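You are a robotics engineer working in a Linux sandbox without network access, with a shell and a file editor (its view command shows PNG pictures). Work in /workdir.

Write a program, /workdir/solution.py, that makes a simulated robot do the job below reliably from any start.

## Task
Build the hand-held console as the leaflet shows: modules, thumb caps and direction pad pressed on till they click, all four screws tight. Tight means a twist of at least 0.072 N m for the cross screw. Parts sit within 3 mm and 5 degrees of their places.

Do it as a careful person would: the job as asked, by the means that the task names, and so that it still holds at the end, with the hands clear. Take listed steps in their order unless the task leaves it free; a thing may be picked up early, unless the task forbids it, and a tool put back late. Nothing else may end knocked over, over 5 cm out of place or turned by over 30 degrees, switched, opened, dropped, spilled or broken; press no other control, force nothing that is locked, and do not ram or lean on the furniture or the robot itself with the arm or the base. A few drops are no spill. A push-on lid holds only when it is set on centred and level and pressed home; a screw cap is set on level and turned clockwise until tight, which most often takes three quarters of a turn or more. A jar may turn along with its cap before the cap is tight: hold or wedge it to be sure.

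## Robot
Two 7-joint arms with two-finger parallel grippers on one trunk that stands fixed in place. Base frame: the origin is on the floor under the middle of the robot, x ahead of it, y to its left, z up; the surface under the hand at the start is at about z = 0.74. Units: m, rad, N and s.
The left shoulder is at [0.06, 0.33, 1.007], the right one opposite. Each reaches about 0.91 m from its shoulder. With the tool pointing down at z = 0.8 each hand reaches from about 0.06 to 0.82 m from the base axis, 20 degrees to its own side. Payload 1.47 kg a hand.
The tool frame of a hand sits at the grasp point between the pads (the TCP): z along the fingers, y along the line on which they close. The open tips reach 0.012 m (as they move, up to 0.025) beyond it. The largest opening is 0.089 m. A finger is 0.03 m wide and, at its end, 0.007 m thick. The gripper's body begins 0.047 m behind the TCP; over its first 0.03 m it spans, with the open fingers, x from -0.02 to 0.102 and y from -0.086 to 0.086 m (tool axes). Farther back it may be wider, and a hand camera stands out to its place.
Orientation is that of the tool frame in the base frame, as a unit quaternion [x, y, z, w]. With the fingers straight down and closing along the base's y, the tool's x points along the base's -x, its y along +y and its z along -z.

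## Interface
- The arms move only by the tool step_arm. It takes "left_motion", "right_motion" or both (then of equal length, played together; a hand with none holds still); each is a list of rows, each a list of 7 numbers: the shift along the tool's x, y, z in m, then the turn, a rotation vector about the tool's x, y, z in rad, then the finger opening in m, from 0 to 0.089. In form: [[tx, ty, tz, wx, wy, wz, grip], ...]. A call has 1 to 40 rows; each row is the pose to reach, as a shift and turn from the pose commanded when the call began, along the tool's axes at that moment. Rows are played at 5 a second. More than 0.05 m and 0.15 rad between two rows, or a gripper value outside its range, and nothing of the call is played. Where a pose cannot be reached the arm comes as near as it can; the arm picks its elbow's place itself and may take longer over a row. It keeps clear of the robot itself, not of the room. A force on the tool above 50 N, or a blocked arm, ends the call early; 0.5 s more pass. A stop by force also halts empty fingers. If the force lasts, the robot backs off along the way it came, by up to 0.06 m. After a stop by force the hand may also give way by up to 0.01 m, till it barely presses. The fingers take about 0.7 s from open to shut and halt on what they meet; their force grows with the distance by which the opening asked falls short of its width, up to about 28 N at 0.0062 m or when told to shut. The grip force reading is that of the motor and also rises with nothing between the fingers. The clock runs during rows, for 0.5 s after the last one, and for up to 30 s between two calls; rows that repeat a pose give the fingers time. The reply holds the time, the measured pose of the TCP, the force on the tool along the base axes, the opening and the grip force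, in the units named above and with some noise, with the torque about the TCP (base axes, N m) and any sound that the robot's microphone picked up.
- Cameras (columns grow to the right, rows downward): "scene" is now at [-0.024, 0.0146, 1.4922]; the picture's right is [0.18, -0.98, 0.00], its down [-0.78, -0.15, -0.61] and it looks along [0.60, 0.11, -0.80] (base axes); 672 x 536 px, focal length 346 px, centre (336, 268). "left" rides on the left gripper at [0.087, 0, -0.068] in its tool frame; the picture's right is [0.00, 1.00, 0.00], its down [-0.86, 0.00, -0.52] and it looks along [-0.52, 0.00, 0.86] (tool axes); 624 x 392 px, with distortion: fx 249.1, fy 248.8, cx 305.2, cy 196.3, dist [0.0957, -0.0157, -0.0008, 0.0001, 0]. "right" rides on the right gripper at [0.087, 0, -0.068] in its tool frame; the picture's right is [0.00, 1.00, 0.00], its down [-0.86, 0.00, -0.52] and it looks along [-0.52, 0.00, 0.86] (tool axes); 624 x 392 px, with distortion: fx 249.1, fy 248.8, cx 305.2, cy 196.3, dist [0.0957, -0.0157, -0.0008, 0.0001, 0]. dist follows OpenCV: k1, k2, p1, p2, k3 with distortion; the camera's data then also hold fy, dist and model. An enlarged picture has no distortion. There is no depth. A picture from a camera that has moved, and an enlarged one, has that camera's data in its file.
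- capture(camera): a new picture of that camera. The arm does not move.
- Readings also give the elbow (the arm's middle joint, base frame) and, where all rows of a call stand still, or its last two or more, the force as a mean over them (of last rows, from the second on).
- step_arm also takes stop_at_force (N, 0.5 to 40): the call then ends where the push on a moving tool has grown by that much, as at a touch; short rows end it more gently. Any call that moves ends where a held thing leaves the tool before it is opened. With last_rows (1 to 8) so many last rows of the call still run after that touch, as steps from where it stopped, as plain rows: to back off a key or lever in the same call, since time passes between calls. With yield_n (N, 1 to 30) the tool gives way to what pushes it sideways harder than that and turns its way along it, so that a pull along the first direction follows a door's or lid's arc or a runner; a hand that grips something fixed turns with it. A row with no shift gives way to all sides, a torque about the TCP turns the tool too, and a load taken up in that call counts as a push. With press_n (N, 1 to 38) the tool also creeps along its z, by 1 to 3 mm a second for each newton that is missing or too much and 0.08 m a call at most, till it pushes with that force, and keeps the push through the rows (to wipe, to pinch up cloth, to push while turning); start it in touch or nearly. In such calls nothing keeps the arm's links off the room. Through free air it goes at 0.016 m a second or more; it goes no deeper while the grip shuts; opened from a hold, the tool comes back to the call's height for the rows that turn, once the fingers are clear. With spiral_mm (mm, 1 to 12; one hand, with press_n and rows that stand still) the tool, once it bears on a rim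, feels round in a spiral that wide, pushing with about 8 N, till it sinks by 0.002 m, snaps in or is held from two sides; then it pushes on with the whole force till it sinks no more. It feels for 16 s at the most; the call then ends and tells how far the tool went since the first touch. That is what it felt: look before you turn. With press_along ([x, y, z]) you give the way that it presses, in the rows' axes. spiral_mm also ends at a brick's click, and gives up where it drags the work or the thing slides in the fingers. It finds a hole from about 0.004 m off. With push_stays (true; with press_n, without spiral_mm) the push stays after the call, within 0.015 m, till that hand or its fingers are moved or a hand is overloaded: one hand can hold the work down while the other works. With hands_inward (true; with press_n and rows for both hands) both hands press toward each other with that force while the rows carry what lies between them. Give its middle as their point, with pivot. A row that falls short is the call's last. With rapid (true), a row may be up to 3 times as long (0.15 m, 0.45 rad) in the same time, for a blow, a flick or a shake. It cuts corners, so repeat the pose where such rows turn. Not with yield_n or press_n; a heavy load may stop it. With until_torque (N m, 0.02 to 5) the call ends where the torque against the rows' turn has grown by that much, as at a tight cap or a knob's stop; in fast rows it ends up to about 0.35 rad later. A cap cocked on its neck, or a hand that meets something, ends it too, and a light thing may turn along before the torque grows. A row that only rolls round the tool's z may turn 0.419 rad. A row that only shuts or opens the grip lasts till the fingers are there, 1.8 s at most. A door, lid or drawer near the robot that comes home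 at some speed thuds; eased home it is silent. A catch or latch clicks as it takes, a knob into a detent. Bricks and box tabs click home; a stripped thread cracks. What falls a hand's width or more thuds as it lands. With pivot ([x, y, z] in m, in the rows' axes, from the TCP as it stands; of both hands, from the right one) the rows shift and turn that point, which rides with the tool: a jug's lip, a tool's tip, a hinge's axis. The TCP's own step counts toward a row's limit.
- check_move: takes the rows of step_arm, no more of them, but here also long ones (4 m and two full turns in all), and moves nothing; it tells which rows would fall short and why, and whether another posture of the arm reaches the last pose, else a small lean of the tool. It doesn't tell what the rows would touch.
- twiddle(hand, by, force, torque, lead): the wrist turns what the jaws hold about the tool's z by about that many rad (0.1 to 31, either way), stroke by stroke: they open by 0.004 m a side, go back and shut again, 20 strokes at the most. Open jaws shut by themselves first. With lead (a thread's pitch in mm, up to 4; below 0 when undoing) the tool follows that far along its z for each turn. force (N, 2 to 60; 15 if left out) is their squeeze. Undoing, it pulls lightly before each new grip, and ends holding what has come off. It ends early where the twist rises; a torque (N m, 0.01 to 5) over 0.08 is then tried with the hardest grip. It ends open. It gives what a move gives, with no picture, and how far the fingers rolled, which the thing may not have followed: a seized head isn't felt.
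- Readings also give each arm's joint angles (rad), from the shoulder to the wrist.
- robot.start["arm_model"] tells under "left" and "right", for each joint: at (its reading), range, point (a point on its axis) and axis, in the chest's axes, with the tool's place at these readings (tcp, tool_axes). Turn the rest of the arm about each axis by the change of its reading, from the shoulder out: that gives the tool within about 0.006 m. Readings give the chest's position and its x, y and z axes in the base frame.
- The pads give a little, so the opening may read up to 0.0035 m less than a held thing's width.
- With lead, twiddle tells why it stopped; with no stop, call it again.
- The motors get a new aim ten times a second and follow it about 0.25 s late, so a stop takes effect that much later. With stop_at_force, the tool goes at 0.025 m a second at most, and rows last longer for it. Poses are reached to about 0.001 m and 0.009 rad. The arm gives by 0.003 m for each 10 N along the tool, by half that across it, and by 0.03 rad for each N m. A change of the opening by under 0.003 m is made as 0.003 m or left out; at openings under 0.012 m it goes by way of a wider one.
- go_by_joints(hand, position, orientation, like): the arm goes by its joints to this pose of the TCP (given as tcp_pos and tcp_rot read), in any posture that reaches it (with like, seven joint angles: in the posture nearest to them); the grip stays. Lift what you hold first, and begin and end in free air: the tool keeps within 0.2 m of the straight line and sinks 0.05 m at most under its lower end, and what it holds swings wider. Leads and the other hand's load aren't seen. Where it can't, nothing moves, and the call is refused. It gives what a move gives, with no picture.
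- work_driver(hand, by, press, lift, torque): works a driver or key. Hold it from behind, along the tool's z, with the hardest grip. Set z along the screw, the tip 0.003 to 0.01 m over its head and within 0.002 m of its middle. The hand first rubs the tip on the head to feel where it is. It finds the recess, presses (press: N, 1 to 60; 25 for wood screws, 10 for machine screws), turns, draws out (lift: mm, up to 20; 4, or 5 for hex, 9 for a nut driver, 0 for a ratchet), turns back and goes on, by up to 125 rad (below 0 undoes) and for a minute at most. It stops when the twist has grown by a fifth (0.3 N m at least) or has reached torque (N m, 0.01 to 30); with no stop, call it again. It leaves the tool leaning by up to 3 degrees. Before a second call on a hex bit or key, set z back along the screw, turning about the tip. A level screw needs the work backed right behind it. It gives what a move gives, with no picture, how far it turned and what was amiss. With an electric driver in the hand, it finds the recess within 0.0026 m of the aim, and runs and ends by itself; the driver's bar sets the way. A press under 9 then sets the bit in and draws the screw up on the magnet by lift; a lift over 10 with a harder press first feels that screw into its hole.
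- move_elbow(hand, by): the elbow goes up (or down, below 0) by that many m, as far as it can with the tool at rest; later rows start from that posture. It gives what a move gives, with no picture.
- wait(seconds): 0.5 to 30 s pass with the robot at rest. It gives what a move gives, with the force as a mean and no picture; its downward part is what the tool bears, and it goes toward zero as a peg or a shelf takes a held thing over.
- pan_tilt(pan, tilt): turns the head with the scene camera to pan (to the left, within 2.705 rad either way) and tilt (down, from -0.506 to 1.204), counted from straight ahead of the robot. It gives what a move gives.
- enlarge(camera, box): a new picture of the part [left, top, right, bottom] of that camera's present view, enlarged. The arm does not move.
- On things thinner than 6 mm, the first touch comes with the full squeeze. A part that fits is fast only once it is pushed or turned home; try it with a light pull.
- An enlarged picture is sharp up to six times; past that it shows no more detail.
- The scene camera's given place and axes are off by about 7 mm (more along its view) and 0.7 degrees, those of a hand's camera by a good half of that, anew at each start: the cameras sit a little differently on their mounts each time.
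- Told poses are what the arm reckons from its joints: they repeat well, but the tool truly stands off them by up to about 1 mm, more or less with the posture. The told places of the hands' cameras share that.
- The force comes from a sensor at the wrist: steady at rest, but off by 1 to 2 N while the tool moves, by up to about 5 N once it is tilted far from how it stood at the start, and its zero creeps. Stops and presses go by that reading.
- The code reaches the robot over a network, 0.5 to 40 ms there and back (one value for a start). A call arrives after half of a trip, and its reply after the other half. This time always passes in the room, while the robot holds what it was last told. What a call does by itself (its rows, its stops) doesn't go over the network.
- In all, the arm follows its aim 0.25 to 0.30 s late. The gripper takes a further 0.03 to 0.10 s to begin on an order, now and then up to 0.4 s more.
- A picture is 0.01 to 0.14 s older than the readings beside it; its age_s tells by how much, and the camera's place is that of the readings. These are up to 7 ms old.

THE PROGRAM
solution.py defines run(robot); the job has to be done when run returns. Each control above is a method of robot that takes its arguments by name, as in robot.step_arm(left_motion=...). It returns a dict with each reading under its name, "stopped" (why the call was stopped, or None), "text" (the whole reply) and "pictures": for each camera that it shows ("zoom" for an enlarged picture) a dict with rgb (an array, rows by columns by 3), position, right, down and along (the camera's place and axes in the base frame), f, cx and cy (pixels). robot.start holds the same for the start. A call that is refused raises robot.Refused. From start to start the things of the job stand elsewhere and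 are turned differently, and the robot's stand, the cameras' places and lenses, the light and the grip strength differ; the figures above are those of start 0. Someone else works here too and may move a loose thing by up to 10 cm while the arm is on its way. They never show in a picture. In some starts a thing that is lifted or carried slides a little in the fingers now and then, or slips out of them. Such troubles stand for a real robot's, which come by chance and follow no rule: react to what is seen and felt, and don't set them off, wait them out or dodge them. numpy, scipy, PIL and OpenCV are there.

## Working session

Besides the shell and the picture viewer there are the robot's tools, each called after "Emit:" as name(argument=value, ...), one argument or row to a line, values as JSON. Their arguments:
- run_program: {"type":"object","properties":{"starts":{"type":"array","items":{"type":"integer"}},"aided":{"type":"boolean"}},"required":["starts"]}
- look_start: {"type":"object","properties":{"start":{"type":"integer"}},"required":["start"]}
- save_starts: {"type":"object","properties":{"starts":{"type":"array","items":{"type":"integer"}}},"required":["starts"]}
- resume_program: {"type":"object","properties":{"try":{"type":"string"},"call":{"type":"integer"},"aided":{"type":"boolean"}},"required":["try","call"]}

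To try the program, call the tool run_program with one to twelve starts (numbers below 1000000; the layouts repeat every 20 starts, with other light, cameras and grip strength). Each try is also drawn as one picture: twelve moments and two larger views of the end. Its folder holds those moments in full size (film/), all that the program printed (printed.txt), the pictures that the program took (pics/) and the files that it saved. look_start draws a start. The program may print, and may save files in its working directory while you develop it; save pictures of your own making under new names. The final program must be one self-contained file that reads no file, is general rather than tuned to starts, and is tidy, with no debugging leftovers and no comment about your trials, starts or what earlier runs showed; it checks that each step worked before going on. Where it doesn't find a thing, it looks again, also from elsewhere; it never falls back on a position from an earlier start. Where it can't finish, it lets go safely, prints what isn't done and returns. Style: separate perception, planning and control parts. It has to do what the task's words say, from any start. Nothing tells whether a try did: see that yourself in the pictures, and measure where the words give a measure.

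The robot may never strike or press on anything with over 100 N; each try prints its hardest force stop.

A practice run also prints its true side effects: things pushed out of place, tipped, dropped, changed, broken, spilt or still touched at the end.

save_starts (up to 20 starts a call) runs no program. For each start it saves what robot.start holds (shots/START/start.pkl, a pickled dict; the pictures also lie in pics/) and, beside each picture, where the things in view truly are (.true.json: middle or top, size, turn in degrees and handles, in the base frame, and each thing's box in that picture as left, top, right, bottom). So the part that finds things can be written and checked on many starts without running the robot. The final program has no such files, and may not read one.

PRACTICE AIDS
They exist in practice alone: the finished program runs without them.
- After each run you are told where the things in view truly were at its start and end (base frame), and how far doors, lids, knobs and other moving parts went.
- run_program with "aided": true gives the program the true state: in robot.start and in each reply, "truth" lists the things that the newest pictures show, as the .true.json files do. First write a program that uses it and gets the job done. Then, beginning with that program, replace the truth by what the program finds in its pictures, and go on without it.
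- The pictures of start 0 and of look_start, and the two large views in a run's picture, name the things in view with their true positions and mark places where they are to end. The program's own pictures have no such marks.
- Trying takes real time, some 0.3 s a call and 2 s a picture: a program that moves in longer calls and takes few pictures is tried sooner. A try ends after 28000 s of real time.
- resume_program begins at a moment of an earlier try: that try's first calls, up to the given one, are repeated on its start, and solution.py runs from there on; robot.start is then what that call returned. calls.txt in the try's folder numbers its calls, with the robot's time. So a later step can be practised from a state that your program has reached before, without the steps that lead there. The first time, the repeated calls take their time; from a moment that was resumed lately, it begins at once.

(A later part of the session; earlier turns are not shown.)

```bash
cd /workdir && cat src/e_planning.py
```

```text
# ======================================================================== planning: arms and grips

DOWN = np.diag([1.0, -1.0, -1.0, 1.0])
CAMERA_LEAN = np.arctan2(0.5175, 0.8557)
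CAMERA = shift(0.087, 0, -0.068) @ turn_y(-CAMERA_LEAN) @ turn_z(np.pi / 2)
WIDE_OPEN, RELEASE = 0.089, 6.5 * MM
SHOULDER_RADIUS, POST_ROOM = 0.165, 0.225
BENCH = 0.74
ABOVE_ALL = BENCH + 0.066
BODY = np.array([(x, y, z) for x in (-0.025, 0.105) for y in (-0.086, 0, 0.086) for z in (-0.047, -0.08)]
                + [(0.125, y, z) for y in (-0.05, 0.05) for z in (-0.06, -0.12)]
                + [(0.056 * np.cos(a), 0.056 * np.sin(a), z) for a in np.arange(12) * np.pi / 6
                   for z in (-0.077, -0.12, -0.18, -0.24, -0.3)])


def finger_points(width):
    """Points on the outside of both fingers, in the tool frame."""
    half, tip = width / 2, finger_reach(width)
    ends = [(x, y, 0.0 if abs(x) < 0.014 else -0.002) for x in np.linspace(-0.015, 0.015, 11) for y in (0, 0.0035, 0.007)]
    backs = [(x, 0.0145, z) for x in np.linspace(-0.0095, 0.0095, 5) for z in (-0.009, -0.02)]
    return np.array([(x, side * (half + y), tip + z) for x, y, z in ends + backs for side in (-1, 1)])


def corners_of(shape):
    return np.array(list(itertools.product((-0.5, 0.5), (-0.5, 0.5), (0, 1)))) * shape.size


def equivalents(shape, pose, steps=12):
    """The poses in which the part looks the same."""
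    period = shape.period or 2 * np.pi / steps
    return [pose @ turn_z(k * period) for k in range(int(round(2 * np.pi / period)))]


class Kinematics:
    """One arm's joints, from the model that the robot gives."""

    def __init__(self, model, chest):
        self.axes = unit(model["axis"]) @ chest[:3, :3].T
        self.points = apply(chest, model["point"])
        self.at = np.array(model["at"])
        self.low, self.high = np.array(model["range"]).T
        self.tool = chest @ frame(Rotation.from_matrix(np.array(model["tool_axes"]).T).as_matrix(), model["tcp"])
        self.shoulder = self.points[0]
        self.posts = np.array([self.shoulder, self.shoulder * [1, -1, 1], self.shoulder * [-1, 0, 1]])[:, :2]
        self.barred = []

    def forward(self, joints):
        """The tool's pose, and a point on each joint's axis with that axis."""
        rot, pos = np.eye(3), np.zeros(3)
        points, axes = np.empty((7, 3)), np.empty((7, 3))
        for k, (point, axis, angle) in enumerate(zip(self.points, self.axes, joints - self.at)):
            points[k], axes[k] = rot @ point + pos, rot @ axis
            rot = rot @ rotation(axis, angle)
            pos = points[k] - rot @ point
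        return frame(rot, pos) @ self.tool, points, axes

    def seed(self, pose):
        wrist = pose[:3, 3] - 0.247 * pose[:3, 2] - self.shoulder
        joints = np.array([np.sign(self.axes[0, 2]) * np.arctan2(wrist[1], wrist[0]), 0.3, 0, 1.5, 0, 1.3, 0])
        tool, _, axes = self.forward(joints)
        rest = tool[:3, :3].T @ pose[:3, :3]
        joints[6] = np.arctan2(rest[1, 0] - rest[0, 1], rest[0, 0] + rest[1, 1]) * np.sign(axes[6] @ tool[:3, 2])
        return joints

    def solve(self, pose, seed=None):
        """Joint angles for the pose, with the elbow up; None where there are none."""
        if np.linalg.norm(pose[:3, 3] - 0.2 * pose[:3, 2] - self.shoulder) > 0.79:
            return None
        joints = self.seed(pose) if seed is None else np.array(seed, float)
        for _ in range(50):
            tool, points, axes = self.forward(joints)
            miss = np.r_[pose[:3, 3] - tool[:3, 3], 0.3 * Rotation.from_matrix(pose[:3, :3] @ tool[:3, :3].T).as_rotvec(),
                         -0.004 * joints[2]]
            jacobian = np.vstack([np.cross(axes, tool[:3, 3] - points).T, 0.3 * axes.T, 0.004 * np.eye(7)[2]])
            change = np.linalg.solve(jacobian.T @ jacobian + 1e-5 * np.eye(7), jacobian.T @ miss)
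            joints = wrap(joints + change * min(1.0, 0.4 / max(np.abs(change).max(), 1e-9)))
            joints[3] = np.clip(joints[3] % (2 * np.pi), 0.45, 3.3) if joints[3] < -2 else max(joints[3], 0.45)
            if np.abs(change).max() < 1e-3:
                break
        within = np.all((joints > self.low + 0.03) & (joints < self.high - 0.03))
        return joints if within and np.linalg.norm(miss[:6]) < 1 * MM else None

    def strain(self, pose):
        """How awkward the pose is for the arm; infinite where it should not be tried."""
        joints = self.solve(pose)
        if joints is None:
            return np.inf
        room = np.minimum(joints - self.low, self.high - joints)
        points = self.forward(joints)[1]
        wrist = np.r_[points[[4, 6]], apply(pose, [(0, 0, -0.07)])]
        off_posts = np.linalg.norm(wrist[:, None, :2] - self.posts, axis=2).min()
        if joints[3] < 0.6 or room.min() < 0.1 or points[3:6, 2].min() < BENCH + 0.13 or off_posts < POST_ROOM:
            return np.inf
        refusals = sum(apart(pose, other) < 0.12 and pose[:3, 2] @ other[:3, 2] > 0.85 for other in self.barred)
        return float(3 * np.clip(0.5 - room, 0, None).sum() + 3 * max(0.0, 1.0 - joints[3])
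                     + 2 * max(0.0, 0.35 - abs(joints[5])) + 0.1 * abs(joints[6]) + 0.1 * abs(joints[4])
                     + 30 * max(0.0, POST_ROOM + 0.05 - off_posts) + 3 * refusals)

    def route(self, start, goal, depth=3):
        """Postures between which joint motion keeps the tool near the straight line."""
        middle = self.forward((start + goal) / 2)[0]
        straight = (self.forward(start)[0][:3, 3] + self.forward(goal)[0][:3, 3]) / 2
        away = middle[:3, 3] - straight
        if depth and (np.linalg.norm(away) > 0.06 or away[2] < -0.008):
            via = self.solve(frame(middle[:3, :3], straight), (start + goal) / 2)
            if via is not None:
                return self.route(start, via, depth - 1) + self.route(via, goal, depth - 1)
        return [goal]


class Room:
    """What the hands have to keep off: the bench and the leaflet at its back."""

    def __init__(self):
        self.foot, self.half_width = flat(0.78, 0.1, BENCH, 0), 2.0

    def gaps(self, points):
        """How far the points are in front of the leaflet's face, or beside it."""
        local = apply(inverse(self.foot @ turn_y(LEAFLET_LEAN)), points)
        return np.maximum(-local[..., 0], np.abs(local[..., 1]) - self.half_width)

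    def gap(self, points):
        return float(self.gaps(points).min())

    def crowding(self, tool, width):
        """By how much the gripper at this pose comes nearer to the leaflet than it should; infinite on the bench."""
        body = apply(tool, BODY)
        if body[:, 2].min() < BENCH + 0.031:
            return np.inf
        return max(0.0, 0.008 - self.gap(body), 0.003 - self.gap(apply(tool, finger_points(width))))

    def admits(self, tool, width):
        return self.crowding(tool, width) == 0


class Grip:
    """A way to take a part: where the finger tips are in the part's frame, and how far apart.

    At a yaw of zero the fingers close along the part's y. A lean turns the tool about that line, a roll across it.
    `edge` is how far from the middle of the fingers' ends the part is taken, `axle` the height of a lying round part.
    In a `bearing` grip the fingers' ends are set on the part.
    """

    def __init__(self, x, y, tips, yaw, width, play=12, edge=0, lean=0.0, roll=0.0, axle=None, risk=0.0, bearing=False):
        self.tips, self.width, self.bearing = tips * MM, width * MM, bearing
        self.opening = min(WIDE_OPEN, self.width + play * MM)
        self.slant = float(np.hypot(lean, roll))
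        self.cost = risk + 2 * self.slant
        tool = (flat(x * MM, y * MM, 0, yaw) @ DOWN @ turn_y(lean) @ turn_x(roll)
                @ shift(-edge * MM, 0, -finger_reach(self.width)))
        lack = self.tips - apply(tool, np.r_[finger_points(self.width), finger_points(self.opening)])[:, 2].min()
        aside = 0.0 if axle is None else (axle * MM - lack) * np.tan(roll)
        self.tool = shift(z=lack) @ turn_z(yaw) @ shift(y=aside) @ turn_z(-yaw) @ tool

    def footprint(self):
        """Points of the part's frame that the fingers sweep or lean over, with a margin."""
        ys = np.linspace(self.width / 2, self.opening / 2 + 0.0095, 12)
        return apply(self.tool, [(x, side * y, finger_reach(self.width) - back) for x in np.linspace(-0.017, 0.017, 24)
                                 for y in ys for side in (-1, 1) for back in (0, 0, 0.012)])


def either_way(x, y, tips, yaw, width, play=12, leans=(0,), rolls=(0,), edge=9):
    """A grip with the camera on one side or the other. A leaning one takes the part near the lower finger corner."""
    return [Grip(x, y, tips, yaw + turn, width, play, -edge * np.sign(lean), lean, roll)
            for turn in (0, np.pi) for lean in leans for roll in rolls]


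def looking_at(point, distance, yaw, slant=0.0):
    """The tool's pose at which the camera has the point a little above the middle of its picture.

    Without a slant the camera is right over the point; with one it stands off to the tool's x.
    """
    rot = turn_z(yaw) @ DOWN @ turn_y(CAMERA_LEAN - 0.17 - slant)
    sight = (rot @ CAMERA)[:3, :3] @ [0, -np.sin(0.17), np.cos(0.17)]
    return frame(rot[:3, :3], np.asarray(point) - distance * sight - rot[:3, :3] @ CAMERA[:3, 3])


def spread_out(poses, count):
    """Some of the poses, as differently turned as can be."""
    turns = Rotation.from_matrix([pose[:3, :3] for pose in poses])
    axes = np.array([pose[:3, 2] for pose in poses])
    nearest, chosen = np.full(len(poses), np.inf), [0]
    while len(chosen) < min(count, len(poses)):
        last = chosen[-1]
        other = (turns * turns[last].inv()).magnitude() + np.linalg.norm(axes - axes[last], axis=1)
        nearest = np.minimum(nearest, other)
        chosen.append(int(np.argmax(nearest)))
    return [poses[k] for k in chosen]


def free_places(survey, room, size, margin, yaws):
    """Level poses at which a thing of this size stands on bare bench, with the room left round each."""
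    places = np.stack(np.meshgrid(np.arange(0.28, 0.68, 0.008), np.arange(-0.3, 0.45, 0.008)), axis=-1).reshape(-1, 2)
    radius = min(size[1] / 2, 0.014)
    xs, ys = (np.linspace(radius - s / 2, s / 2 - radius, int(s / 0.012) + 1) for s in size[:2])
    spots = np.array([(x, y, 0) for x in xs for y in ys])
    for yaw in yaws:
        spare = room[survey.plan.cells(places[:, None] + apply(turn_z(yaw), spots)[:, :2])].min(axis=1) - radius
        yield yaw, places[spare > margin], spare[spare > margin]


def relay_places(survey, shape, pose, shoulders):
    """Free places for a part that both hands reach, the best first."""
    room = survey.room(without=[(shape, pose)])
    found = []
    for yaw, places, spare in free_places(survey, room, shape.size, 0.012, np.radians(np.arange(0, 180, 30))):
        reach = np.linalg.norm(places[:, None] - np.array(shoulders)[:, :2], axis=2)
        cost = (10 * np.clip(np.maximum(reach - 0.58, 0.36 - reach), 0, None).sum(axis=1)
                + 30 * np.clip(0.045 - spare, 0, None) + 0.5 * np.linalg.norm(places - pose[:2, 3], axis=1)
                + 20 * np.clip(survey.front_edge() + 0.06 + shape.radius / 2 - places[:, 0], 0, None))
        if len(places):
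            found += [(cost.min(), flat(*places[np.argmin(cost)], survey.height, yaw + turn)) for turn in (0, np.pi)]
    return sorted(found, key=lambda entry: entry[0])


def work_spot(survey, seen_at, shoulders):
    """Where the back shell is best built on: within reach of the nearer hand for sure, and of both if possible."""
    room = survey.room(without=[(BACK, seen_at)])
    near, far = sorted(shoulders, key=lambda shoulder: np.linalg.norm(shoulder - seen_at[:3, 3]))
    best = np.inf, seen_at
    here = [(yaw_of(seen_at), seen_at[None, :2, 3], np.array([0.03]))]
    options = free_places(survey, room, BACK.size, 0.012, yaw_of(seen_at) + np.radians(np.arange(-90, 90, 10)))
    for moved, (yaw, places, spare) in enumerate(itertools.chain(here, options)):
        if not len(places):
            continue
        corners, ends = (places[:, None] + apply(turn_z(yaw), points)[:, :2]
                         for points in (corners_of(BACK)[::2], [(-0.086, 0, 0), (0.086, 0, 0)]))
        first, second = np.linalg.norm(corners - near[:2], axis=2), np.linalg.norm(ends - far[:2], axis=2)
        cost = (40 * np.clip(np.maximum(first - 0.68, 0.29 - first), 0, None).max(axis=1)
                + np.clip(15 * np.maximum(second - 0.65, 0.33 - second).max(axis=1), 0, 0.9) + 0.5 * second.max(axis=1)
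                + 20 * np.clip(survey.front_edge() + 0.05 - corners[..., 0].min(axis=1), 0, None)
                + 30 * np.clip(0.032 - spare, 0, None) + 0.05 * abs(wrap(yaw - yaw_of(seen_at))) + 0.1 * bool(moved))
        if cost.min() < best[0]:
            best = cost.min(), flat(*places[np.argmin(cost)], seen_at[2, 3], yaw)
    return best[1]

# ======================================================================== planning: the steps of the leaflet

QUARTER = np.pi / 2
LEANS = (0, 0.3, -0.3, 0.6, -0.6)


class Step:
    """One part and its seat in the console.

    `guide` is the fitted part that the seat belongs to, `entry` the height over the seat at which the part
    first meets it, and `slack` the height up to which a part that has come to rest counts as gone in. A part that
    clicks home has a `crown`, the point on its top where it may be pressed, and the `forces` that it takes while
    it is held. A `snug` one has to be felt into its sockets.
    """

    def __init__(self, shape, seat, guide, grips, entry, slack=2.0, crown=None, forces=(), snug=False):
        self.shape, self.seat, self.guide, self.grips = shape, shift(*np.array(seat) * MM), guide, grips
        self.entry, self.slack, self.forces, self.snug = entry * MM, slack * MM, forces, snug
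        self.crown = None if crown is None else np.array(crown) * MM

    def seats(self):
        """The poses in the console that the part may be brought to."""
        return [seat @ inverse(self.shape.own) for seat in equivalents(self.shape.body, self.seat, 24)]


def two_ways(tips, along_y, along_x, **slants):
    return either_way(0, 0, tips, 0, along_y, **slants) + either_way(0, 0, tips, QUARTER, along_x, **slants)


def screw_grips(leans, turns=(0,), skews=(0,)):
    """Grips on a lying screw's head, near a finger corner. Fingers that come askew turn the screw as they close."""
    grips = []
    for turn, skew, lean in itertools.product(turns, skews, leans):
        tips, edge = (-0.2, 3 / np.tan(2 * lean) - 14.5 * np.sign(lean)) if lean else (0.9, -11.5)
        grips += [Grip(0, 0, tips, turn + skew, 9, 10 - 16 * abs(roll) + 4 * abs(skew), edge, lean, roll, 4.7, 2 * abs(skew))
                  for roll in ((0,) if skew else (0, 0.12, -0.12))]
    return grips


BY_THE_FINS = [Grip(0, 0, 7.6, yaw, 20, bearing=True) for yaw in (0, np.pi)]
INNER_STEPS = [
    *(Step(SPEAKER, (x, -31, 3), BACK, [Grip(0, 0, 3.8, 0, 28)], 4) for x in (-57.5, 57.5)),
    Step(BATTERY, (0, 7, 3), BACK, two_ways(3.8, 36, 60), 4),
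    Step(BOARD, (0, 4, 13), BACK, either_way(86, -16, 15, QUARTER, 28.6), 7),
    Step(AMPLIFIER, (33.15, 4, 15.8), BOARD, either_way(-7.5, 0, 2.5, 0, 34), 6, 3.5, (0, 0, 14.4), (17, 21), True),
    Step(PROCESSOR, (-23.75, 4, 15.8), BOARD, BY_THE_FINS, 6, 3.5, (0, 0, 14.6), (18, 26, 34), True),
    Step(SCREEN, (0, 4, 31.5), BOARD, either_way(0, 0, 1, 0, 58), 5),
    Step(FRONT, (0, 0, 14), BACK, either_way(0, -39, 21.5, 0, 32, 16), 26, 4.5),
]
SCREW_STEPS = [Step(LYING_SCREW, (x, y, 48.2), FRONT, screw_grips([0]), 3.3, 2.0) for x, y in SCREW_HOLES]
OUTER_STEPS = [
    Step(PAD, (-86, -12, 35.3), FRONT, [Grip(0, 0, 9, 0, 27)], 7, 3.5, (0, 0, 14), (10, 19)),
    *(Step(CAP, (x, 23, 36), FRONT, [Grip(0, 0, 10.5, 0, 19)], 9, 4, (0, 0, 15), (6, 11)) for x in (-86, 86)),
]
LOOSE_GRIPS = {
    BACK: either_way(0, -53.5, 4.5, 0, 3, 20) + either_way(0, 53.5, 4.5, 0, 3, 14),
    SPEAKER: [Grip(0, 0, 1.5, 0, 28, edge=-9 * np.sign(lean), lean=lean) for lean in LEANS],
    BATTERY: two_ways(1.5, 36, 60, leans=LEANS),
    BOARD: [grip for yaw in (QUARTER, QUARTER - 0.7, QUARTER + 0.7)
            for grip in either_way(86, -16, 15, yaw, 28.6, leans=LEANS, edge=4)],
    AMPLIFIER: two_ways(1.5, 34, 24, leans=LEANS),
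    PROCESSOR: two_ways(1.5, 40, 40, leans=LEANS),
    SCREEN: either_way(0, 0, 1, 0, 58, leans=LEANS, edge=13),
    FRONT: either_way(0, -39, 12, 0, 32, 16, leans=LEANS) + either_way(0, 43, 12, 0, 24, 16, leans=LEANS),
    PAD: [Grip(0, 0, 6, 0, 27, edge=-9 * np.sign(lean), lean=lean) for lean in LEANS],
    CAP: [Grip(0, 0, 6, 0, 19, edge=-9 * np.sign(lean), lean=lean) for lean in LEANS],
    LYING_SCREW: screw_grips(LEANS + (0.8, -0.8), (0, np.pi), (0, 0.45, -0.45, 0.85, -0.85)),
    LYING_DRIVER: [Grip(15, 0, 2 - 3 * abs(roll), 0, 27, 12 - 10 * abs(roll), roll=roll, axle=12.3)
                   for roll in (0, 0.15, -0.15, 0.27, -0.27, 0.38, -0.38)],
}
PLATE = 42 * MM
FROM_BEHIND = shift(z=74.5 * MM) @ turn_x(np.pi)
HANDLE_WIDTH, SHANK_WIDTH = 32 * MM, 6 * MM


def tip_of(load):
    """The held screwdriver's tip in the tool frame."""
    return apply(load.hold @ LYING_DRIVER.own, (0, 0, DRIVER_TIP))


class Console:
    """Where the console stands and what has been fitted so far."""

    def __init__(self):
        self.pose = None
        self.fitted = []

    def blockers(self, but=None):
        return [(shape.solids, self.pose @ seat) for shape, seat in self.fitted if shape is not but]

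    def seat_of(self, part):
        return next(seat for shape, seat in self.fitted if shape is part)

    def pose_of(self, part):
        return self.pose @ self.seat_of(part)

    def gap(self, points):
        """How far the points are from the console and from all that stands out of it."""
        outline = np.array([box(0, 0, 0.24, 0.11, 0, 0.051)])
        return np.inf if self.pose is None else clearance(points, outline, self.pose)

    def beneath(self, pose, margin=0.0):
        """Whether the console stands under this place, or within the margin of it."""
        return self.gap([(*pose[:2, 3], BENCH + 0.025)]) < margin

    def holds(self, part, pose):
        """Whether such a part has been fitted about there."""
        return any(shape is part.body and apart(self.pose @ seat, pose) < 7 * MM for shape, seat in self.fitted)

    def remove(self, step):
        self.fitted = [(shape, seat) for shape, seat in self.fitted if not np.allclose(seat, step.seat)]

    def top_shell(self):
        return FRONT if any(shape is FRONT for shape, _ in self.fitted) else BACK

    def correct(self, part, seen_at):
        self.pose = seen_at @ inverse(self.seat_of(part))


class Way:
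    """A way to move a part: by which hand and grip, from which of its like poses, to where and at what cost."""

    def __init__(self, cost=np.inf, hand=None, grip=None, start=None, goal=None):
        self.cost, self.hand, self.grip, self.start, self.goal = cost, hand, grip, start, goal


def cheapest(ways):
    return min(ways, key=lambda way: way.cost, default=Way())


class Planner:
    """Chooses hands, grips and places to look from."""

    def __init__(self, hands, room, console):
        self.hands, self.room, self.console = hands, room, console
        self.failed_grasps = []

    def viewpoint(self, point, distance, hands):
        """A hand and a pose from which its camera looks down on the point."""
        ways = []
        for hand in hands:
            outward = np.arctan2(*(point - hand.arm.shoulder)[1::-1])
            far = 3 * np.linalg.norm(point - hand.arm.shoulder) + 0.2 * hand.parked
            for turn, slant in itertools.product((0, -0.7, 0.7, -1.5, 1.5, 3), (0, -0.3, 0.3, -0.6)):
                pose = hand.raised(looking_at(point, distance, outward + turn, slant))
                if self.room.admits(pose, WIDE_OPEN):
                    ways.append(Way(hand.arm.strain(pose) + far + 2 * abs(slant) + 0.05 * abs(turn), hand, goal=pose))
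                    if ways[-1].cost < far + 0.25:
                        break
        return cheapest(ways)

    def calibration_poses(self, hand, pose):
        """Poses from which the hand's camera sees a shell from many sides."""
        poses = [hand.raised(looking_at(apply(pose, (x, 0, 0)), distance, yaw, slant))
                 for x, distance, slant in ((0, 0.2, 0), (0.04, 0.21, 0.37), (-0.04, 0.21, 0.37), (0, 0.24, -0.35))
                 for yaw in np.radians([0, 45, -45, 90, -90, 135, -135, 180])]
        poses = [p for p in poses if self.room.admits(p, WIDE_OPEN) and hand.arm.strain(p) < 1.5]
        return sorted(spread_out(poses, 7), key=lambda p: hand.arm.solve(p)[6]) if poses else []

    def first_within_reach(self, hand, poses):
        """The first of the poses that the hand can take over the things on the bench, or else the last."""
        poses = [hand.raised(pose) for pose in poses]
        return next((p for p in poses if self.room.admits(p, hand.opening) and hand.arm.strain(p) < 3), poses[-1])

    def tool_cost(self, hand, tool, grip):
        crowding = max(self.room.crowding(tool, grip.opening), 0.006 - self.console.gap(apply(tool, BODY)))
        cost = np.inf if crowding > 0.008 else hand.arm.strain(tool)
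        return cost if np.isinf(cost) else 600 * crowding + max(cost, hand.arm.strain(shift(z=0.07) @ tool))

    def cramp(self, tool, opening):
        """The cost of fingers that come too near to the parts of the console."""
        fingers = apply(tool, finger_points(opening)) + 1.5 * MM * UP
        if self.console.gap(fingers) > 2 * MM:
            return 0.0
        return 1000 * max(0.0, 2 * MM - min(clearance(fingers, *blocker) for blocker in self.console.blockers()))

    def pick_cost(self, hand, pose, grip, clutter):
        tool = pose @ grip.tool
        cost = self.tool_cost(hand, tool, grip) + grip.cost
        if np.isfinite(cost):
            cost += self.cramp(tool, grip.opening)
        if clutter is not None and pose[2, 3] + grip.tips < BENCH + 0.02:
            cost += 200 * max(0.0, clutter.share(apply(pose, grip.footprint())) - 0.004)
        alike = [apart(tool, failed) < 0.015 and abs(tool[:3, 1] @ failed[:3, 1]) > 0.9 for failed in self.failed_grasps]
        return cost + 2 * sum(alike)

    def seat_cost(self, hand, seat, grip):
        return self.tool_cost(hand, seat @ grip.tool, grip) + self.cramp(seat @ grip.tool, grip.width + RELEASE)

    def bench_cost(self, hand, place, grip):
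        return self.tool_cost(hand, place @ grip.tool, grip)

    def choose(self, found, goals, grips, cost_there, hands=None):
        """The cheapest way from where the part lies to one of the goals, which come with a cost each."""
        ways = []
        for hand, grip in itertools.product(hands or self.hands, grips):
            here = cheapest(Way(self.pick_cost(hand, pose, grip, found.clutter), start=pose)
                            for pose in equivalents(found.shape, found.pose))
            if here.cost < cheapest(ways).cost:
                there = cheapest(Way(cost + cost_there(hand, goal, grip), goal=goal) for cost, goal in goals)
                ways.append(Way(here.cost + there.cost + 0.1 * hand.parked, hand, grip, here.start, there.goal))
        return cheapest(ways)

    def to_seat(self, step, found):
        seats = [(0, self.console.pose @ seat) for seat in step.seats()]
        return self.choose(found, seats, step.grips, self.seat_cost)

    def bench_goals(self, shape, pose, survey):
        """Free places for the part that both hands reach, each with a cost."""
        places = relay_places(survey, shape, pose, [hand.arm.shoulder for hand in self.hands])
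        if shape.period == 0 and places:
            return [(places[0][0], place) for place in equivalents(shape, places[0][1])]
        return places

    def to_relay(self, step, found, survey):
        """The way to a free place on the bench from which the part is easily fitted."""
        goals = [(cost + self.to_seat(step, Found(found.shape, place)).cost, place)
                 for cost, place in self.bench_goals(found.shape, found.pose, survey)]
        return self.choose(found, [goal for goal in goals if np.isfinite(goal[0])], LOOSE_GRIPS[found.shape],
                           self.bench_cost)

    def aside(self, hand, survey):
        """Where the hand can lay down what it holds."""
        load = hand.load
        way = cheapest(Way(cost + self.bench_cost(hand, place, load.grip), goal=place)
                       for cost, place in self.bench_goals(load.shape, load.source, survey))
        return load.source if np.isinf(way.cost) else way.goal

    def upright(self, hand, point, tip):
        """The tool's pose, pointing down, that has the tip of what it holds at the point."""
        outward = np.arctan2(*(point - hand.arm.shoulder)[1::-1])
        poses = [flat(*point, outward + turn) @ DOWN @ shift(*-tip) for turn in (0, 0.8, -0.8)]
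        return cheapest(Way(hand.arm.strain(pose), goal=pose) for pose in poses)

    def driving_hand(self):
        """The hand that best reaches all four screws with the screwdriver."""
        tip = apply(inverse(FROM_BEHIND), (0, 0, DRIVER_TIP))
        points = [apply(self.console.pose @ step.seat, (0, 0, 0.03)) for step in SCREW_STEPS]
        return cheapest(Way(sum(min(50, self.upright(hand, point, tip).cost) for point in points)
                            - 2 * np.sign(hand.arm.shoulder[1]), hand) for hand in self.hands).hand

    def meeting(self, side_hand, rear_hand, beside):
        """Where the screwdriver is held for the hand that takes it by the neck and the one that takes it from behind."""
        ways = []
        toward = np.sign(rear_hand.arm.shoulder[1])
        for x, y, turn, rise, spin in itertools.product((0.4, 0.48), (-0.07, 0, 0.07), (0, 0.4, -0.4), (0.7, 1.0), (0, 0.5, -0.5)):
            pose = flat(x, y, BENCH + 0.19, toward * QUARTER + turn) @ turn_y(QUARTER - rise) @ turn_z(spin)
            cost = sum(hand.arm.strain(pose @ tool @ shift(z=-back))
                       for hand, tool in ((side_hand, beside), (rear_hand, FROM_BEHIND)) for back in (0, 0.1))
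            ways.append(Way(cost + abs(spin) + abs(turn), goal=pose))
        return cheapest(ways).goal
```

```bash
cd /workdir && cat src/a_geometry.py src/c_vision.py
```

```text
"""Builds the hand-held console of the leaflet with a two-armed robot.

Parts of this file: geometry, part models, perception, planning, control and the job itself.
Lengths are in metres, except in the part models, which are written in millimetres.
"""
import itertools

import cv2
import numpy as np
from scipy.optimize import least_squares
from scipy.spatial.transform import Rotation

# ======================================================================== geometry

MM = 0.001
UP = np.array([0.0, 0.0, 1.0])


def unit(v):
    v = np.asarray(v, float)
    return v / np.maximum(np.linalg.norm(v, axis=-1, keepdims=True), 1e-12)


def wrap(angle, period=2 * np.pi):
    return (angle + period / 2) % period - period / 2


def rotation(axis, angle):
    x, y, z = axis
    k = np.array([[0, -z, y], [z, 0, -x], [-y, x, 0]])
    return np.eye(3) + np.sin(angle) * k + (1 - np.cos(angle)) * (k @ k)


def frame(rot=None, pos=(0, 0, 0)):
    t = np.eye(4)
    t[:3, :3] = np.eye(3) if rot is None else rot
    t[:3, 3] = pos
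    return t


def shift(x=0.0, y=0.0, z=0.0):
    return frame(None, (x, y, z))


def turn_x(angle):
    return frame(rotation((1, 0, 0), angle))


def turn_y(angle):
    return frame(rotation((0, 1, 0), angle))


def turn_z(angle):
    return frame(rotation((0, 0, 1), angle))


def flat(x, y, z, yaw):
    return shift(x, y, z) @ turn_z(yaw)


def twist(six):
    """The frame given by a shift and a rotation vector."""
    return frame(Rotation.from_rotvec(six[3:]).as_matrix(), six[:3])


def untwist(t):
    return np.r_[t[:3, 3], Rotation.from_matrix(t[:3, :3]).as_rotvec()]


def inverse(t):
    return frame(t[:3, :3].T, -t[:3, :3].T @ t[:3, 3])


def apply(t, points):
    return np.asarray(points, float) @ t[:3, :3].T + t[:3, 3]


def yaw_of(t):
    return float(np.arctan2(t[1, 0], t[0, 0]))


def tilt_of(t):
    return float(np.arccos(np.clip(t[2, 2], -1, 1)))


def levelled(t):
    return flat(*t[:3, 3], yaw_of(t))


def spun(pose, toward):
    """The pose turned about its own z until its x points as near as can be along the given direction."""
    x, y, _ = np.asarray(toward) @ pose[:3, :3]
    return pose @ turn_z(np.arctan2(y, x))


def apart(a, b):
    """Distance between two frames in the plane of the bench."""
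    return float(np.linalg.norm(a[:2, 3] - b[:2, 3]))


# ======================================================================== perception: pictures and edges

FEWEST_EDGES = 20


def disc(diameter):
    size = max(1, int(diameter)) | 1
    return cv2.getStructuringElement(cv2.MORPH_ELLIPSE, (size, size))


class View:
    """One picture without distortion, with the place of its camera."""

    def __init__(self, picture, mount=None, covers=()):
        axes = Rotation.from_matrix(np.c_[picture["right"], picture["down"], picture["along"]]).as_matrix()
        self.told = frame(axes, picture["position"])
        self.mount = np.eye(4) if mount is None else mount
        self.focal = float(picture["f"])
        self.centre = np.array([picture["cx"], picture["cy"]]) - 0.5
        self.rgb = np.asarray(picture["rgb"])
        gain = 120.0 / np.clip(np.percentile(self.rgb, 70), 60, 200)
        self.image = cv2.GaussianBlur(np.sqrt(self.rgb.astype(np.float32) * np.float32(255 * gain)), (0, 0), 0.9)
        self.covers = list(covers)
        change = np.linalg.norm(self.image[:, 2:] - self.image[:, :-2], axis=2) / 2
        self.grain = float(np.percentile(change, 30))

    @property
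    def camera(self):
        return self.told @ self.mount

    @property
    def eye(self):
        return self.camera[:3, 3]

    def project(self, points):
        local = apply(inverse(self.camera), points)
        depth = np.maximum(local[..., 2], 1e-3)
        return local[..., :2] / depth[..., None] * self.focal + self.centre, depth

    def on_plane(self, pixels, height):
        pixels = np.asarray(pixels, float)
        rays = np.concatenate([(pixels - self.centre) / self.focal, np.ones_like(pixels[..., :1])], axis=-1)
        rays = rays @ self.camera[:3, :3].T
        return self.eye + rays * ((height - self.eye[2]) / rays[..., 2:])

    def inside(self, pixels, margin=4):
        rows, columns = self.image.shape[:2]
        return np.all((pixels >= margin) & (pixels <= [columns - 1 - margin, rows - 1 - margin]), axis=-1)

    def sample(self, pixels, image=None):
        pixels = np.asarray(pixels, np.float32)
        grid = pixels.reshape(pixels.shape[0], -1, 2)
        values = cv2.remap(self.image if image is None else image, grid, None, cv2.INTER_LINEAR,
                           borderMode=cv2.BORDER_REPLICATE)
        return values.reshape(pixels.shape[:-1] + (-1,))

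    def masked(self, pixels):
        """Which pixels show the robot's own fingers."""
        if not self.covers:
            return np.zeros(pixels.shape[:-1], bool)
        mask = np.zeros(self.image.shape[:2], np.uint8)
        signs = np.array(list(itertools.product((-1, 1), (-1, 1), (0, 1))))
        for solids, pose in self.covers:
            for x, y, hx, hy, bottom, top, _ in solids:
                corners = [x, y, bottom] + signs * [hx, hy, top - bottom]
                outline = np.clip(self.project(apply(pose, corners))[0], -2e4, 2e4).astype(np.int32)
                cv2.fillConvexPoly(mask, cv2.convexHull(outline), 255)
        return self.sample(pixels, cv2.dilate(mask, np.ones((9, 9), np.uint8)))[..., 0] > 0


class Plan:
    """The pictures redrawn from above on a level plane: rows run along y, columns along x."""

    def __init__(self, views, low, high, height, step):
        self.low, self.step, self.height, self.eye = np.array(low, float), step, height, views[0].eye
        xs, ys = (np.arange(a, b + step / 2, step) for a, b in zip(low, high))
        self.points = np.stack([*np.meshgrid(xs, ys), np.full((len(ys), len(xs)), height)], axis=-1)
        total = np.zeros(self.points.shape, np.float32)
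        weight = np.zeros(self.points.shape[:2], np.float32)
        for view in views:
            pixels, depth = view.project(self.points)
            rows, columns = view.image.shape[:2]
            inward = np.minimum(pixels, [columns - 1, rows - 1] - pixels).min(axis=-1)
            share = np.clip(inward, 0, 40).astype(np.float32)
            if not share.any():
                continue
            spread = 0.45 * step * view.focal / np.median(depth)
            image = cv2.GaussianBlur(view.image, (0, 0), spread) if spread > 0.8 else view.image
            share *= ~view.masked(pixels)
            total += view.sample(pixels, image) * share[..., None]
            weight += share
        self.valid = cv2.erode((weight > 0).astype(np.uint8), np.ones((3, 3), np.uint8)) > 0
        self.image = total / np.maximum(weight, 1e-6)[..., None]

    def cells(self, points):
        cells = np.round((np.asarray(points)[..., :2] - self.low) / self.step).astype(int)
        return np.clip(cells[..., 1], 0, self.valid.shape[0] - 1), np.clip(cells[..., 0], 0, self.valid.shape[1] - 1)

    def covered_by(self, shape, pose, margin):
        """The cells that a part hides from the camera."""
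        mask = np.zeros(self.valid.shape, np.uint8)
        square = np.array(list(itertools.product((-1, 1), (-1, 1))))
        ring = np.array([(np.cos(a), np.sin(a)) for a in np.arange(16) * np.pi / 8])
        for x, y, hx, hy, bottom, top, is_round in shape.solids:
            rim = (ring if is_round else square) * [hx, hy] + [x, y]
            corners = apply(pose, [(*point, z) for point in rim for z in (0, top)])
            corners = self.eye + (corners - self.eye) * ((self.height - self.eye[2]) / (corners[:, 2:] - self.eye[2]))
            cells = np.round((corners[:, :2] - self.low) / self.step).astype(np.int32)
            cv2.fillConvexPoly(mask, cv2.convexHull(cells), 1)
        return cv2.dilate(mask, disc(2 * margin / self.step)) > 0

    def tensor(self):
        gx, gy = (cv2.Sobel(self.image, cv2.CV_32F, *order, scale=0.125) * self.valid[..., None]
                  for order in ((1, 0), (0, 1)))
        return (gx * gx).sum(axis=2), (gy * gy).sum(axis=2), (gx * gy).sum(axis=2)

    def directions(self):
        """Edge directions as doubled angles, of length 1 at a clear edge and 0 on a plain surface."""
        xx, yy, xy = self.tensor()
        floor = max(2.5, 4 * np.sqrt(np.percentile((xx + yy)[self.valid], 30))) if self.valid.any() else 1.0
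        thin = cv2.GaussianBlur(xx + yy, (0, 0), 1.0) * 0.5
        field = np.dstack([xx - yy, 2 * xy]) / (0.5 * (xx + yy) + thin + floor ** 2)[..., None]
        return field[..., 0] + 1j * field[..., 1]


def search(shape, views, low, high, base, step, yaws, count=3):
    """The level poses between two corners at which the shape's edges agree best with the pictures."""
    top = shape.seen == ALWAYS
    levels = np.round(shape.points[:, 2] / (1.5 * step)).astype(int)
    margin = int(shape.radius / step) + 3
    low, high = np.array(low, float), np.array(high, float)
    fields = {level: Plan(views, low - margin * step, high + margin * step,
                          base + shape.points[top & (levels == level), 2].mean(), step).directions()
              for level in set(levels[top])}
    rows, columns = np.array(next(iter(fields.values())).shape) - 2 * margin
    fields = {level: np.ascontiguousarray(field.astype(np.complex64)) for level, field in fields.items()}
    weights = shape.weights[top] / shape.weights[top].sum()
    angles = np.arctan2(shape.normals[top, 1], shape.normals[top, 0])
    scores = np.empty((len(yaws), rows, columns), np.float32)
    for score, yaw in zip(scores, yaws):
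        cells = np.round(apply(turn_z(yaw), shape.points[top])[:, :2] / step).astype(int) + margin
        total = np.zeros((rows, columns), np.complex64)
        for (i, j), level, factor in zip(cells, levels[top], weights * np.exp(-2j * (angles + yaw))):
            total += np.complex64(factor) * fields[level][j:j + rows, i:i + columns]
        score[:] = total.real
    found = []
    near = max(2, int(0.25 * shape.size[:2].min() / step))
    for _ in range(count):
        k, j, i = np.unravel_index(np.argmax(scores), scores.shape)
        if scores[k, j, i] <= 0:
            break
        found.append((float(scores[k, j, i]), flat(*(low + step * np.array([i, j])), base, yaws[k])))
        alike = np.abs(wrap(np.array(yaws) - yaws[k], shape.period or 1e-6)) < 0.6
        scores[alike, max(0, j - near):j + near + 1, max(0, i - near):i + near + 1] = -1
    return found


def edge_matches(shape, pose, view, reach, blockers=()):
    """Looks across each visible edge point for the edge in the picture.

    Returns the points, the direction in which a point's shift changes its miss, the misses, the weights
    (zero where no edge shows) and the weight of all points that ought to show.
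    """
    points, tangents, visible = shape.edges(pose, view.eye)
    pixels, depth = view.project(points)
    visible = visible & view.inside(pixels)
    for solids, place in [(shape.shields, pose), *view.covers, *blockers]:
        if visible.any() and len(solids):
            visible[visible] = ~hidden(points[visible], view.eye, solids, place)
    if not visible.any():
        return np.zeros((0, 3)), np.zeros((0, 3)), np.zeros(0), np.zeros(0), 0.0
    points, pixels, depth = points[visible], pixels[visible], depth[visible]
    along = unit(view.project(points + 1e-4 * tangents[visible])[0] - pixels)
    across = np.c_[-along[:, 1], along[:, 0]]
    span = max(2, int(np.ceil(reach * view.focal / np.median(depth))))
    steps = np.arange(-span - 1, span + 2)
    grid = (pixels[:, None, None] + steps[:, None, None] * across[:, None, None]
            + np.array([-2.0, 0.0, 2.0])[:, None] * along[:, None, None])
    strip = view.sample(grid)
    profile = strip.mean(axis=2)
    lengthwise = np.linalg.norm(strip[:, 2:-2, 2] - strip[:, 2:-2, 0], axis=2) / 4
    change = np.linalg.norm(profile[:, 2:] - profile[:, :-2], axis=2) / 2
    before, peak, after = change[:, :-2], change[:, 1:-1], change[:, 2:]
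    floor = max(1.2, 1.8 * view.grain)
    crest = (peak >= before) & (peak >= after) & (lengthwise < 0.45 * peak)
    merit = np.sqrt(peak) * np.exp(-0.8 * (steps[2:-2] / span) ** 2) * crest
    best = np.arange(len(points)), np.argmax(merit, axis=1)
    bend = np.minimum(before[best] - 2 * peak[best] + after[best], -1e-6)
    offset = steps[2:-2][best[1]] + np.clip(0.5 * (before[best] - after[best]) / bend, -0.5, 0.5)
    clear = (merit[best] > 0) * np.clip(peak[best] / floor - 1, 0, 1)
    slope = np.c_[across, -np.sum(across * (pixels - view.centre), axis=1) / view.focal]
    weights = shape.weights[visible]
    return points, slope @ view.camera[:3, :3].T, offset * depth / view.focal, weights * clear, float(weights.sum())


class Fit:
    """A fitted pose, the share and the amount of the expected edges that agree with it, and its covariance."""

    def __init__(self, pose, quality, support, covariance):
        self.pose, self.quality, self.support, self.covariance = pose, quality, support, covariance


def fit(shape, pose, views, spread, reaches, blockers=()):
    """Moves the shape onto its edges. `spread` is the doubt about the pose, along and about its own axes."""
    start, stiffness = pose, 1 / np.array(spread, float) ** 2
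    pixel = min(np.linalg.norm(view.eye - pose[:3, 3]) / view.focal for view in views)
    for reach in reaches:
        found = [edge_matches(shape, pose, view, reach, blockers) for view in views]
        points, slopes, misses, weights = (np.concatenate([f[k] for f in found]) for k in range(4))
        slopes, arms = slopes @ pose[:3, :3], apply(inverse(pose), points)
        jacobian = np.c_[slopes, np.cross(arms, slopes)]
        scale = max(reach / 3, 0.6 * pixel)
        gone, change = untwist(inverse(start) @ pose), np.zeros(6)
        for _ in range(6):
            robust = weights / (1 + ((misses - jacobian @ change) / scale) ** 2) / (2 * scale) ** 2
            normal = (jacobian.T * robust) @ jacobian + np.diag(stiffness)
            change = np.linalg.solve(normal, (jacobian.T * robust) @ misses - stiffness * gone)
        pose = pose @ twist(change)
    tolerance = max(0.3 * MM, 1.0 * pixel)
    found = [edge_matches(shape, pose, view, 1.5 * tolerance, blockers) for view in views]
    agree = sum(float(np.sum(f[3] * (np.abs(f[2]) < tolerance))) for f in found)
    return Fit(pose, agree / max(sum(f[4] for f in found), FEWEST_EDGES), agree, np.linalg.inv(normal))


def camera_mount(sightings):
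    """How a hand's camera truly sits against its told place, from fits of one still part seen from many sides.

    A sighting is the told camera frame, the mount assumed so far and the fit. Returns the mount, the part's
    pose and how far each sighting is left from it.
    """
    told = [sighting[0] for sighting in sightings]
    seen = [inverse(camera @ mount) @ result.pose for camera, mount, result in sightings]
    posture = np.diag([0.3 * MM] * 3 + [0.0015] * 3) ** 2
    weights = [np.linalg.cholesky(np.linalg.inv(result.covariance + posture)).T for _, _, result in sightings]
    start = sightings[0][2].pose

    def gaps(unknown):
        part = start @ twist(unknown[6:])
        return [untwist(inverse(camera @ twist(unknown[:6]) @ local) @ part) for camera, local in zip(told, seen)]

    def misses(unknown):
        scaled = [weight @ gap for weight, gap in zip(weights, gaps(unknown))]
        return np.concatenate([*scaled, unknown[:6] / ([0.005] * 3 + [0.008] * 3)])

    unknown = least_squares(misses, np.zeros(12), x_scale=0.001, loss="soft_l1").x
    return twist(unknown[:6]), start @ twist(unknown[6:]), [np.linalg.norm(gap[:3]) for gap in gaps(unknown)]


def head_mount(landmarks):
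    """How the head camera truly sits. A landmark is its told frame, a point in its own axes and that point's true place."""
    def misses(unknown):
        gaps = [np.cross(unit(seen), apply(inverse(told @ twist(unknown)), place)) / 0.002 for told, seen, place in landmarks]
        return np.concatenate([*(gap / (1 + gap @ gap / 4) ** 0.25 for gap in gaps), unknown / ([0.007] * 3 + [0.01] * 3)])
    return twist(least_squares(misses, np.zeros(6), x_scale=0.001).x)
```

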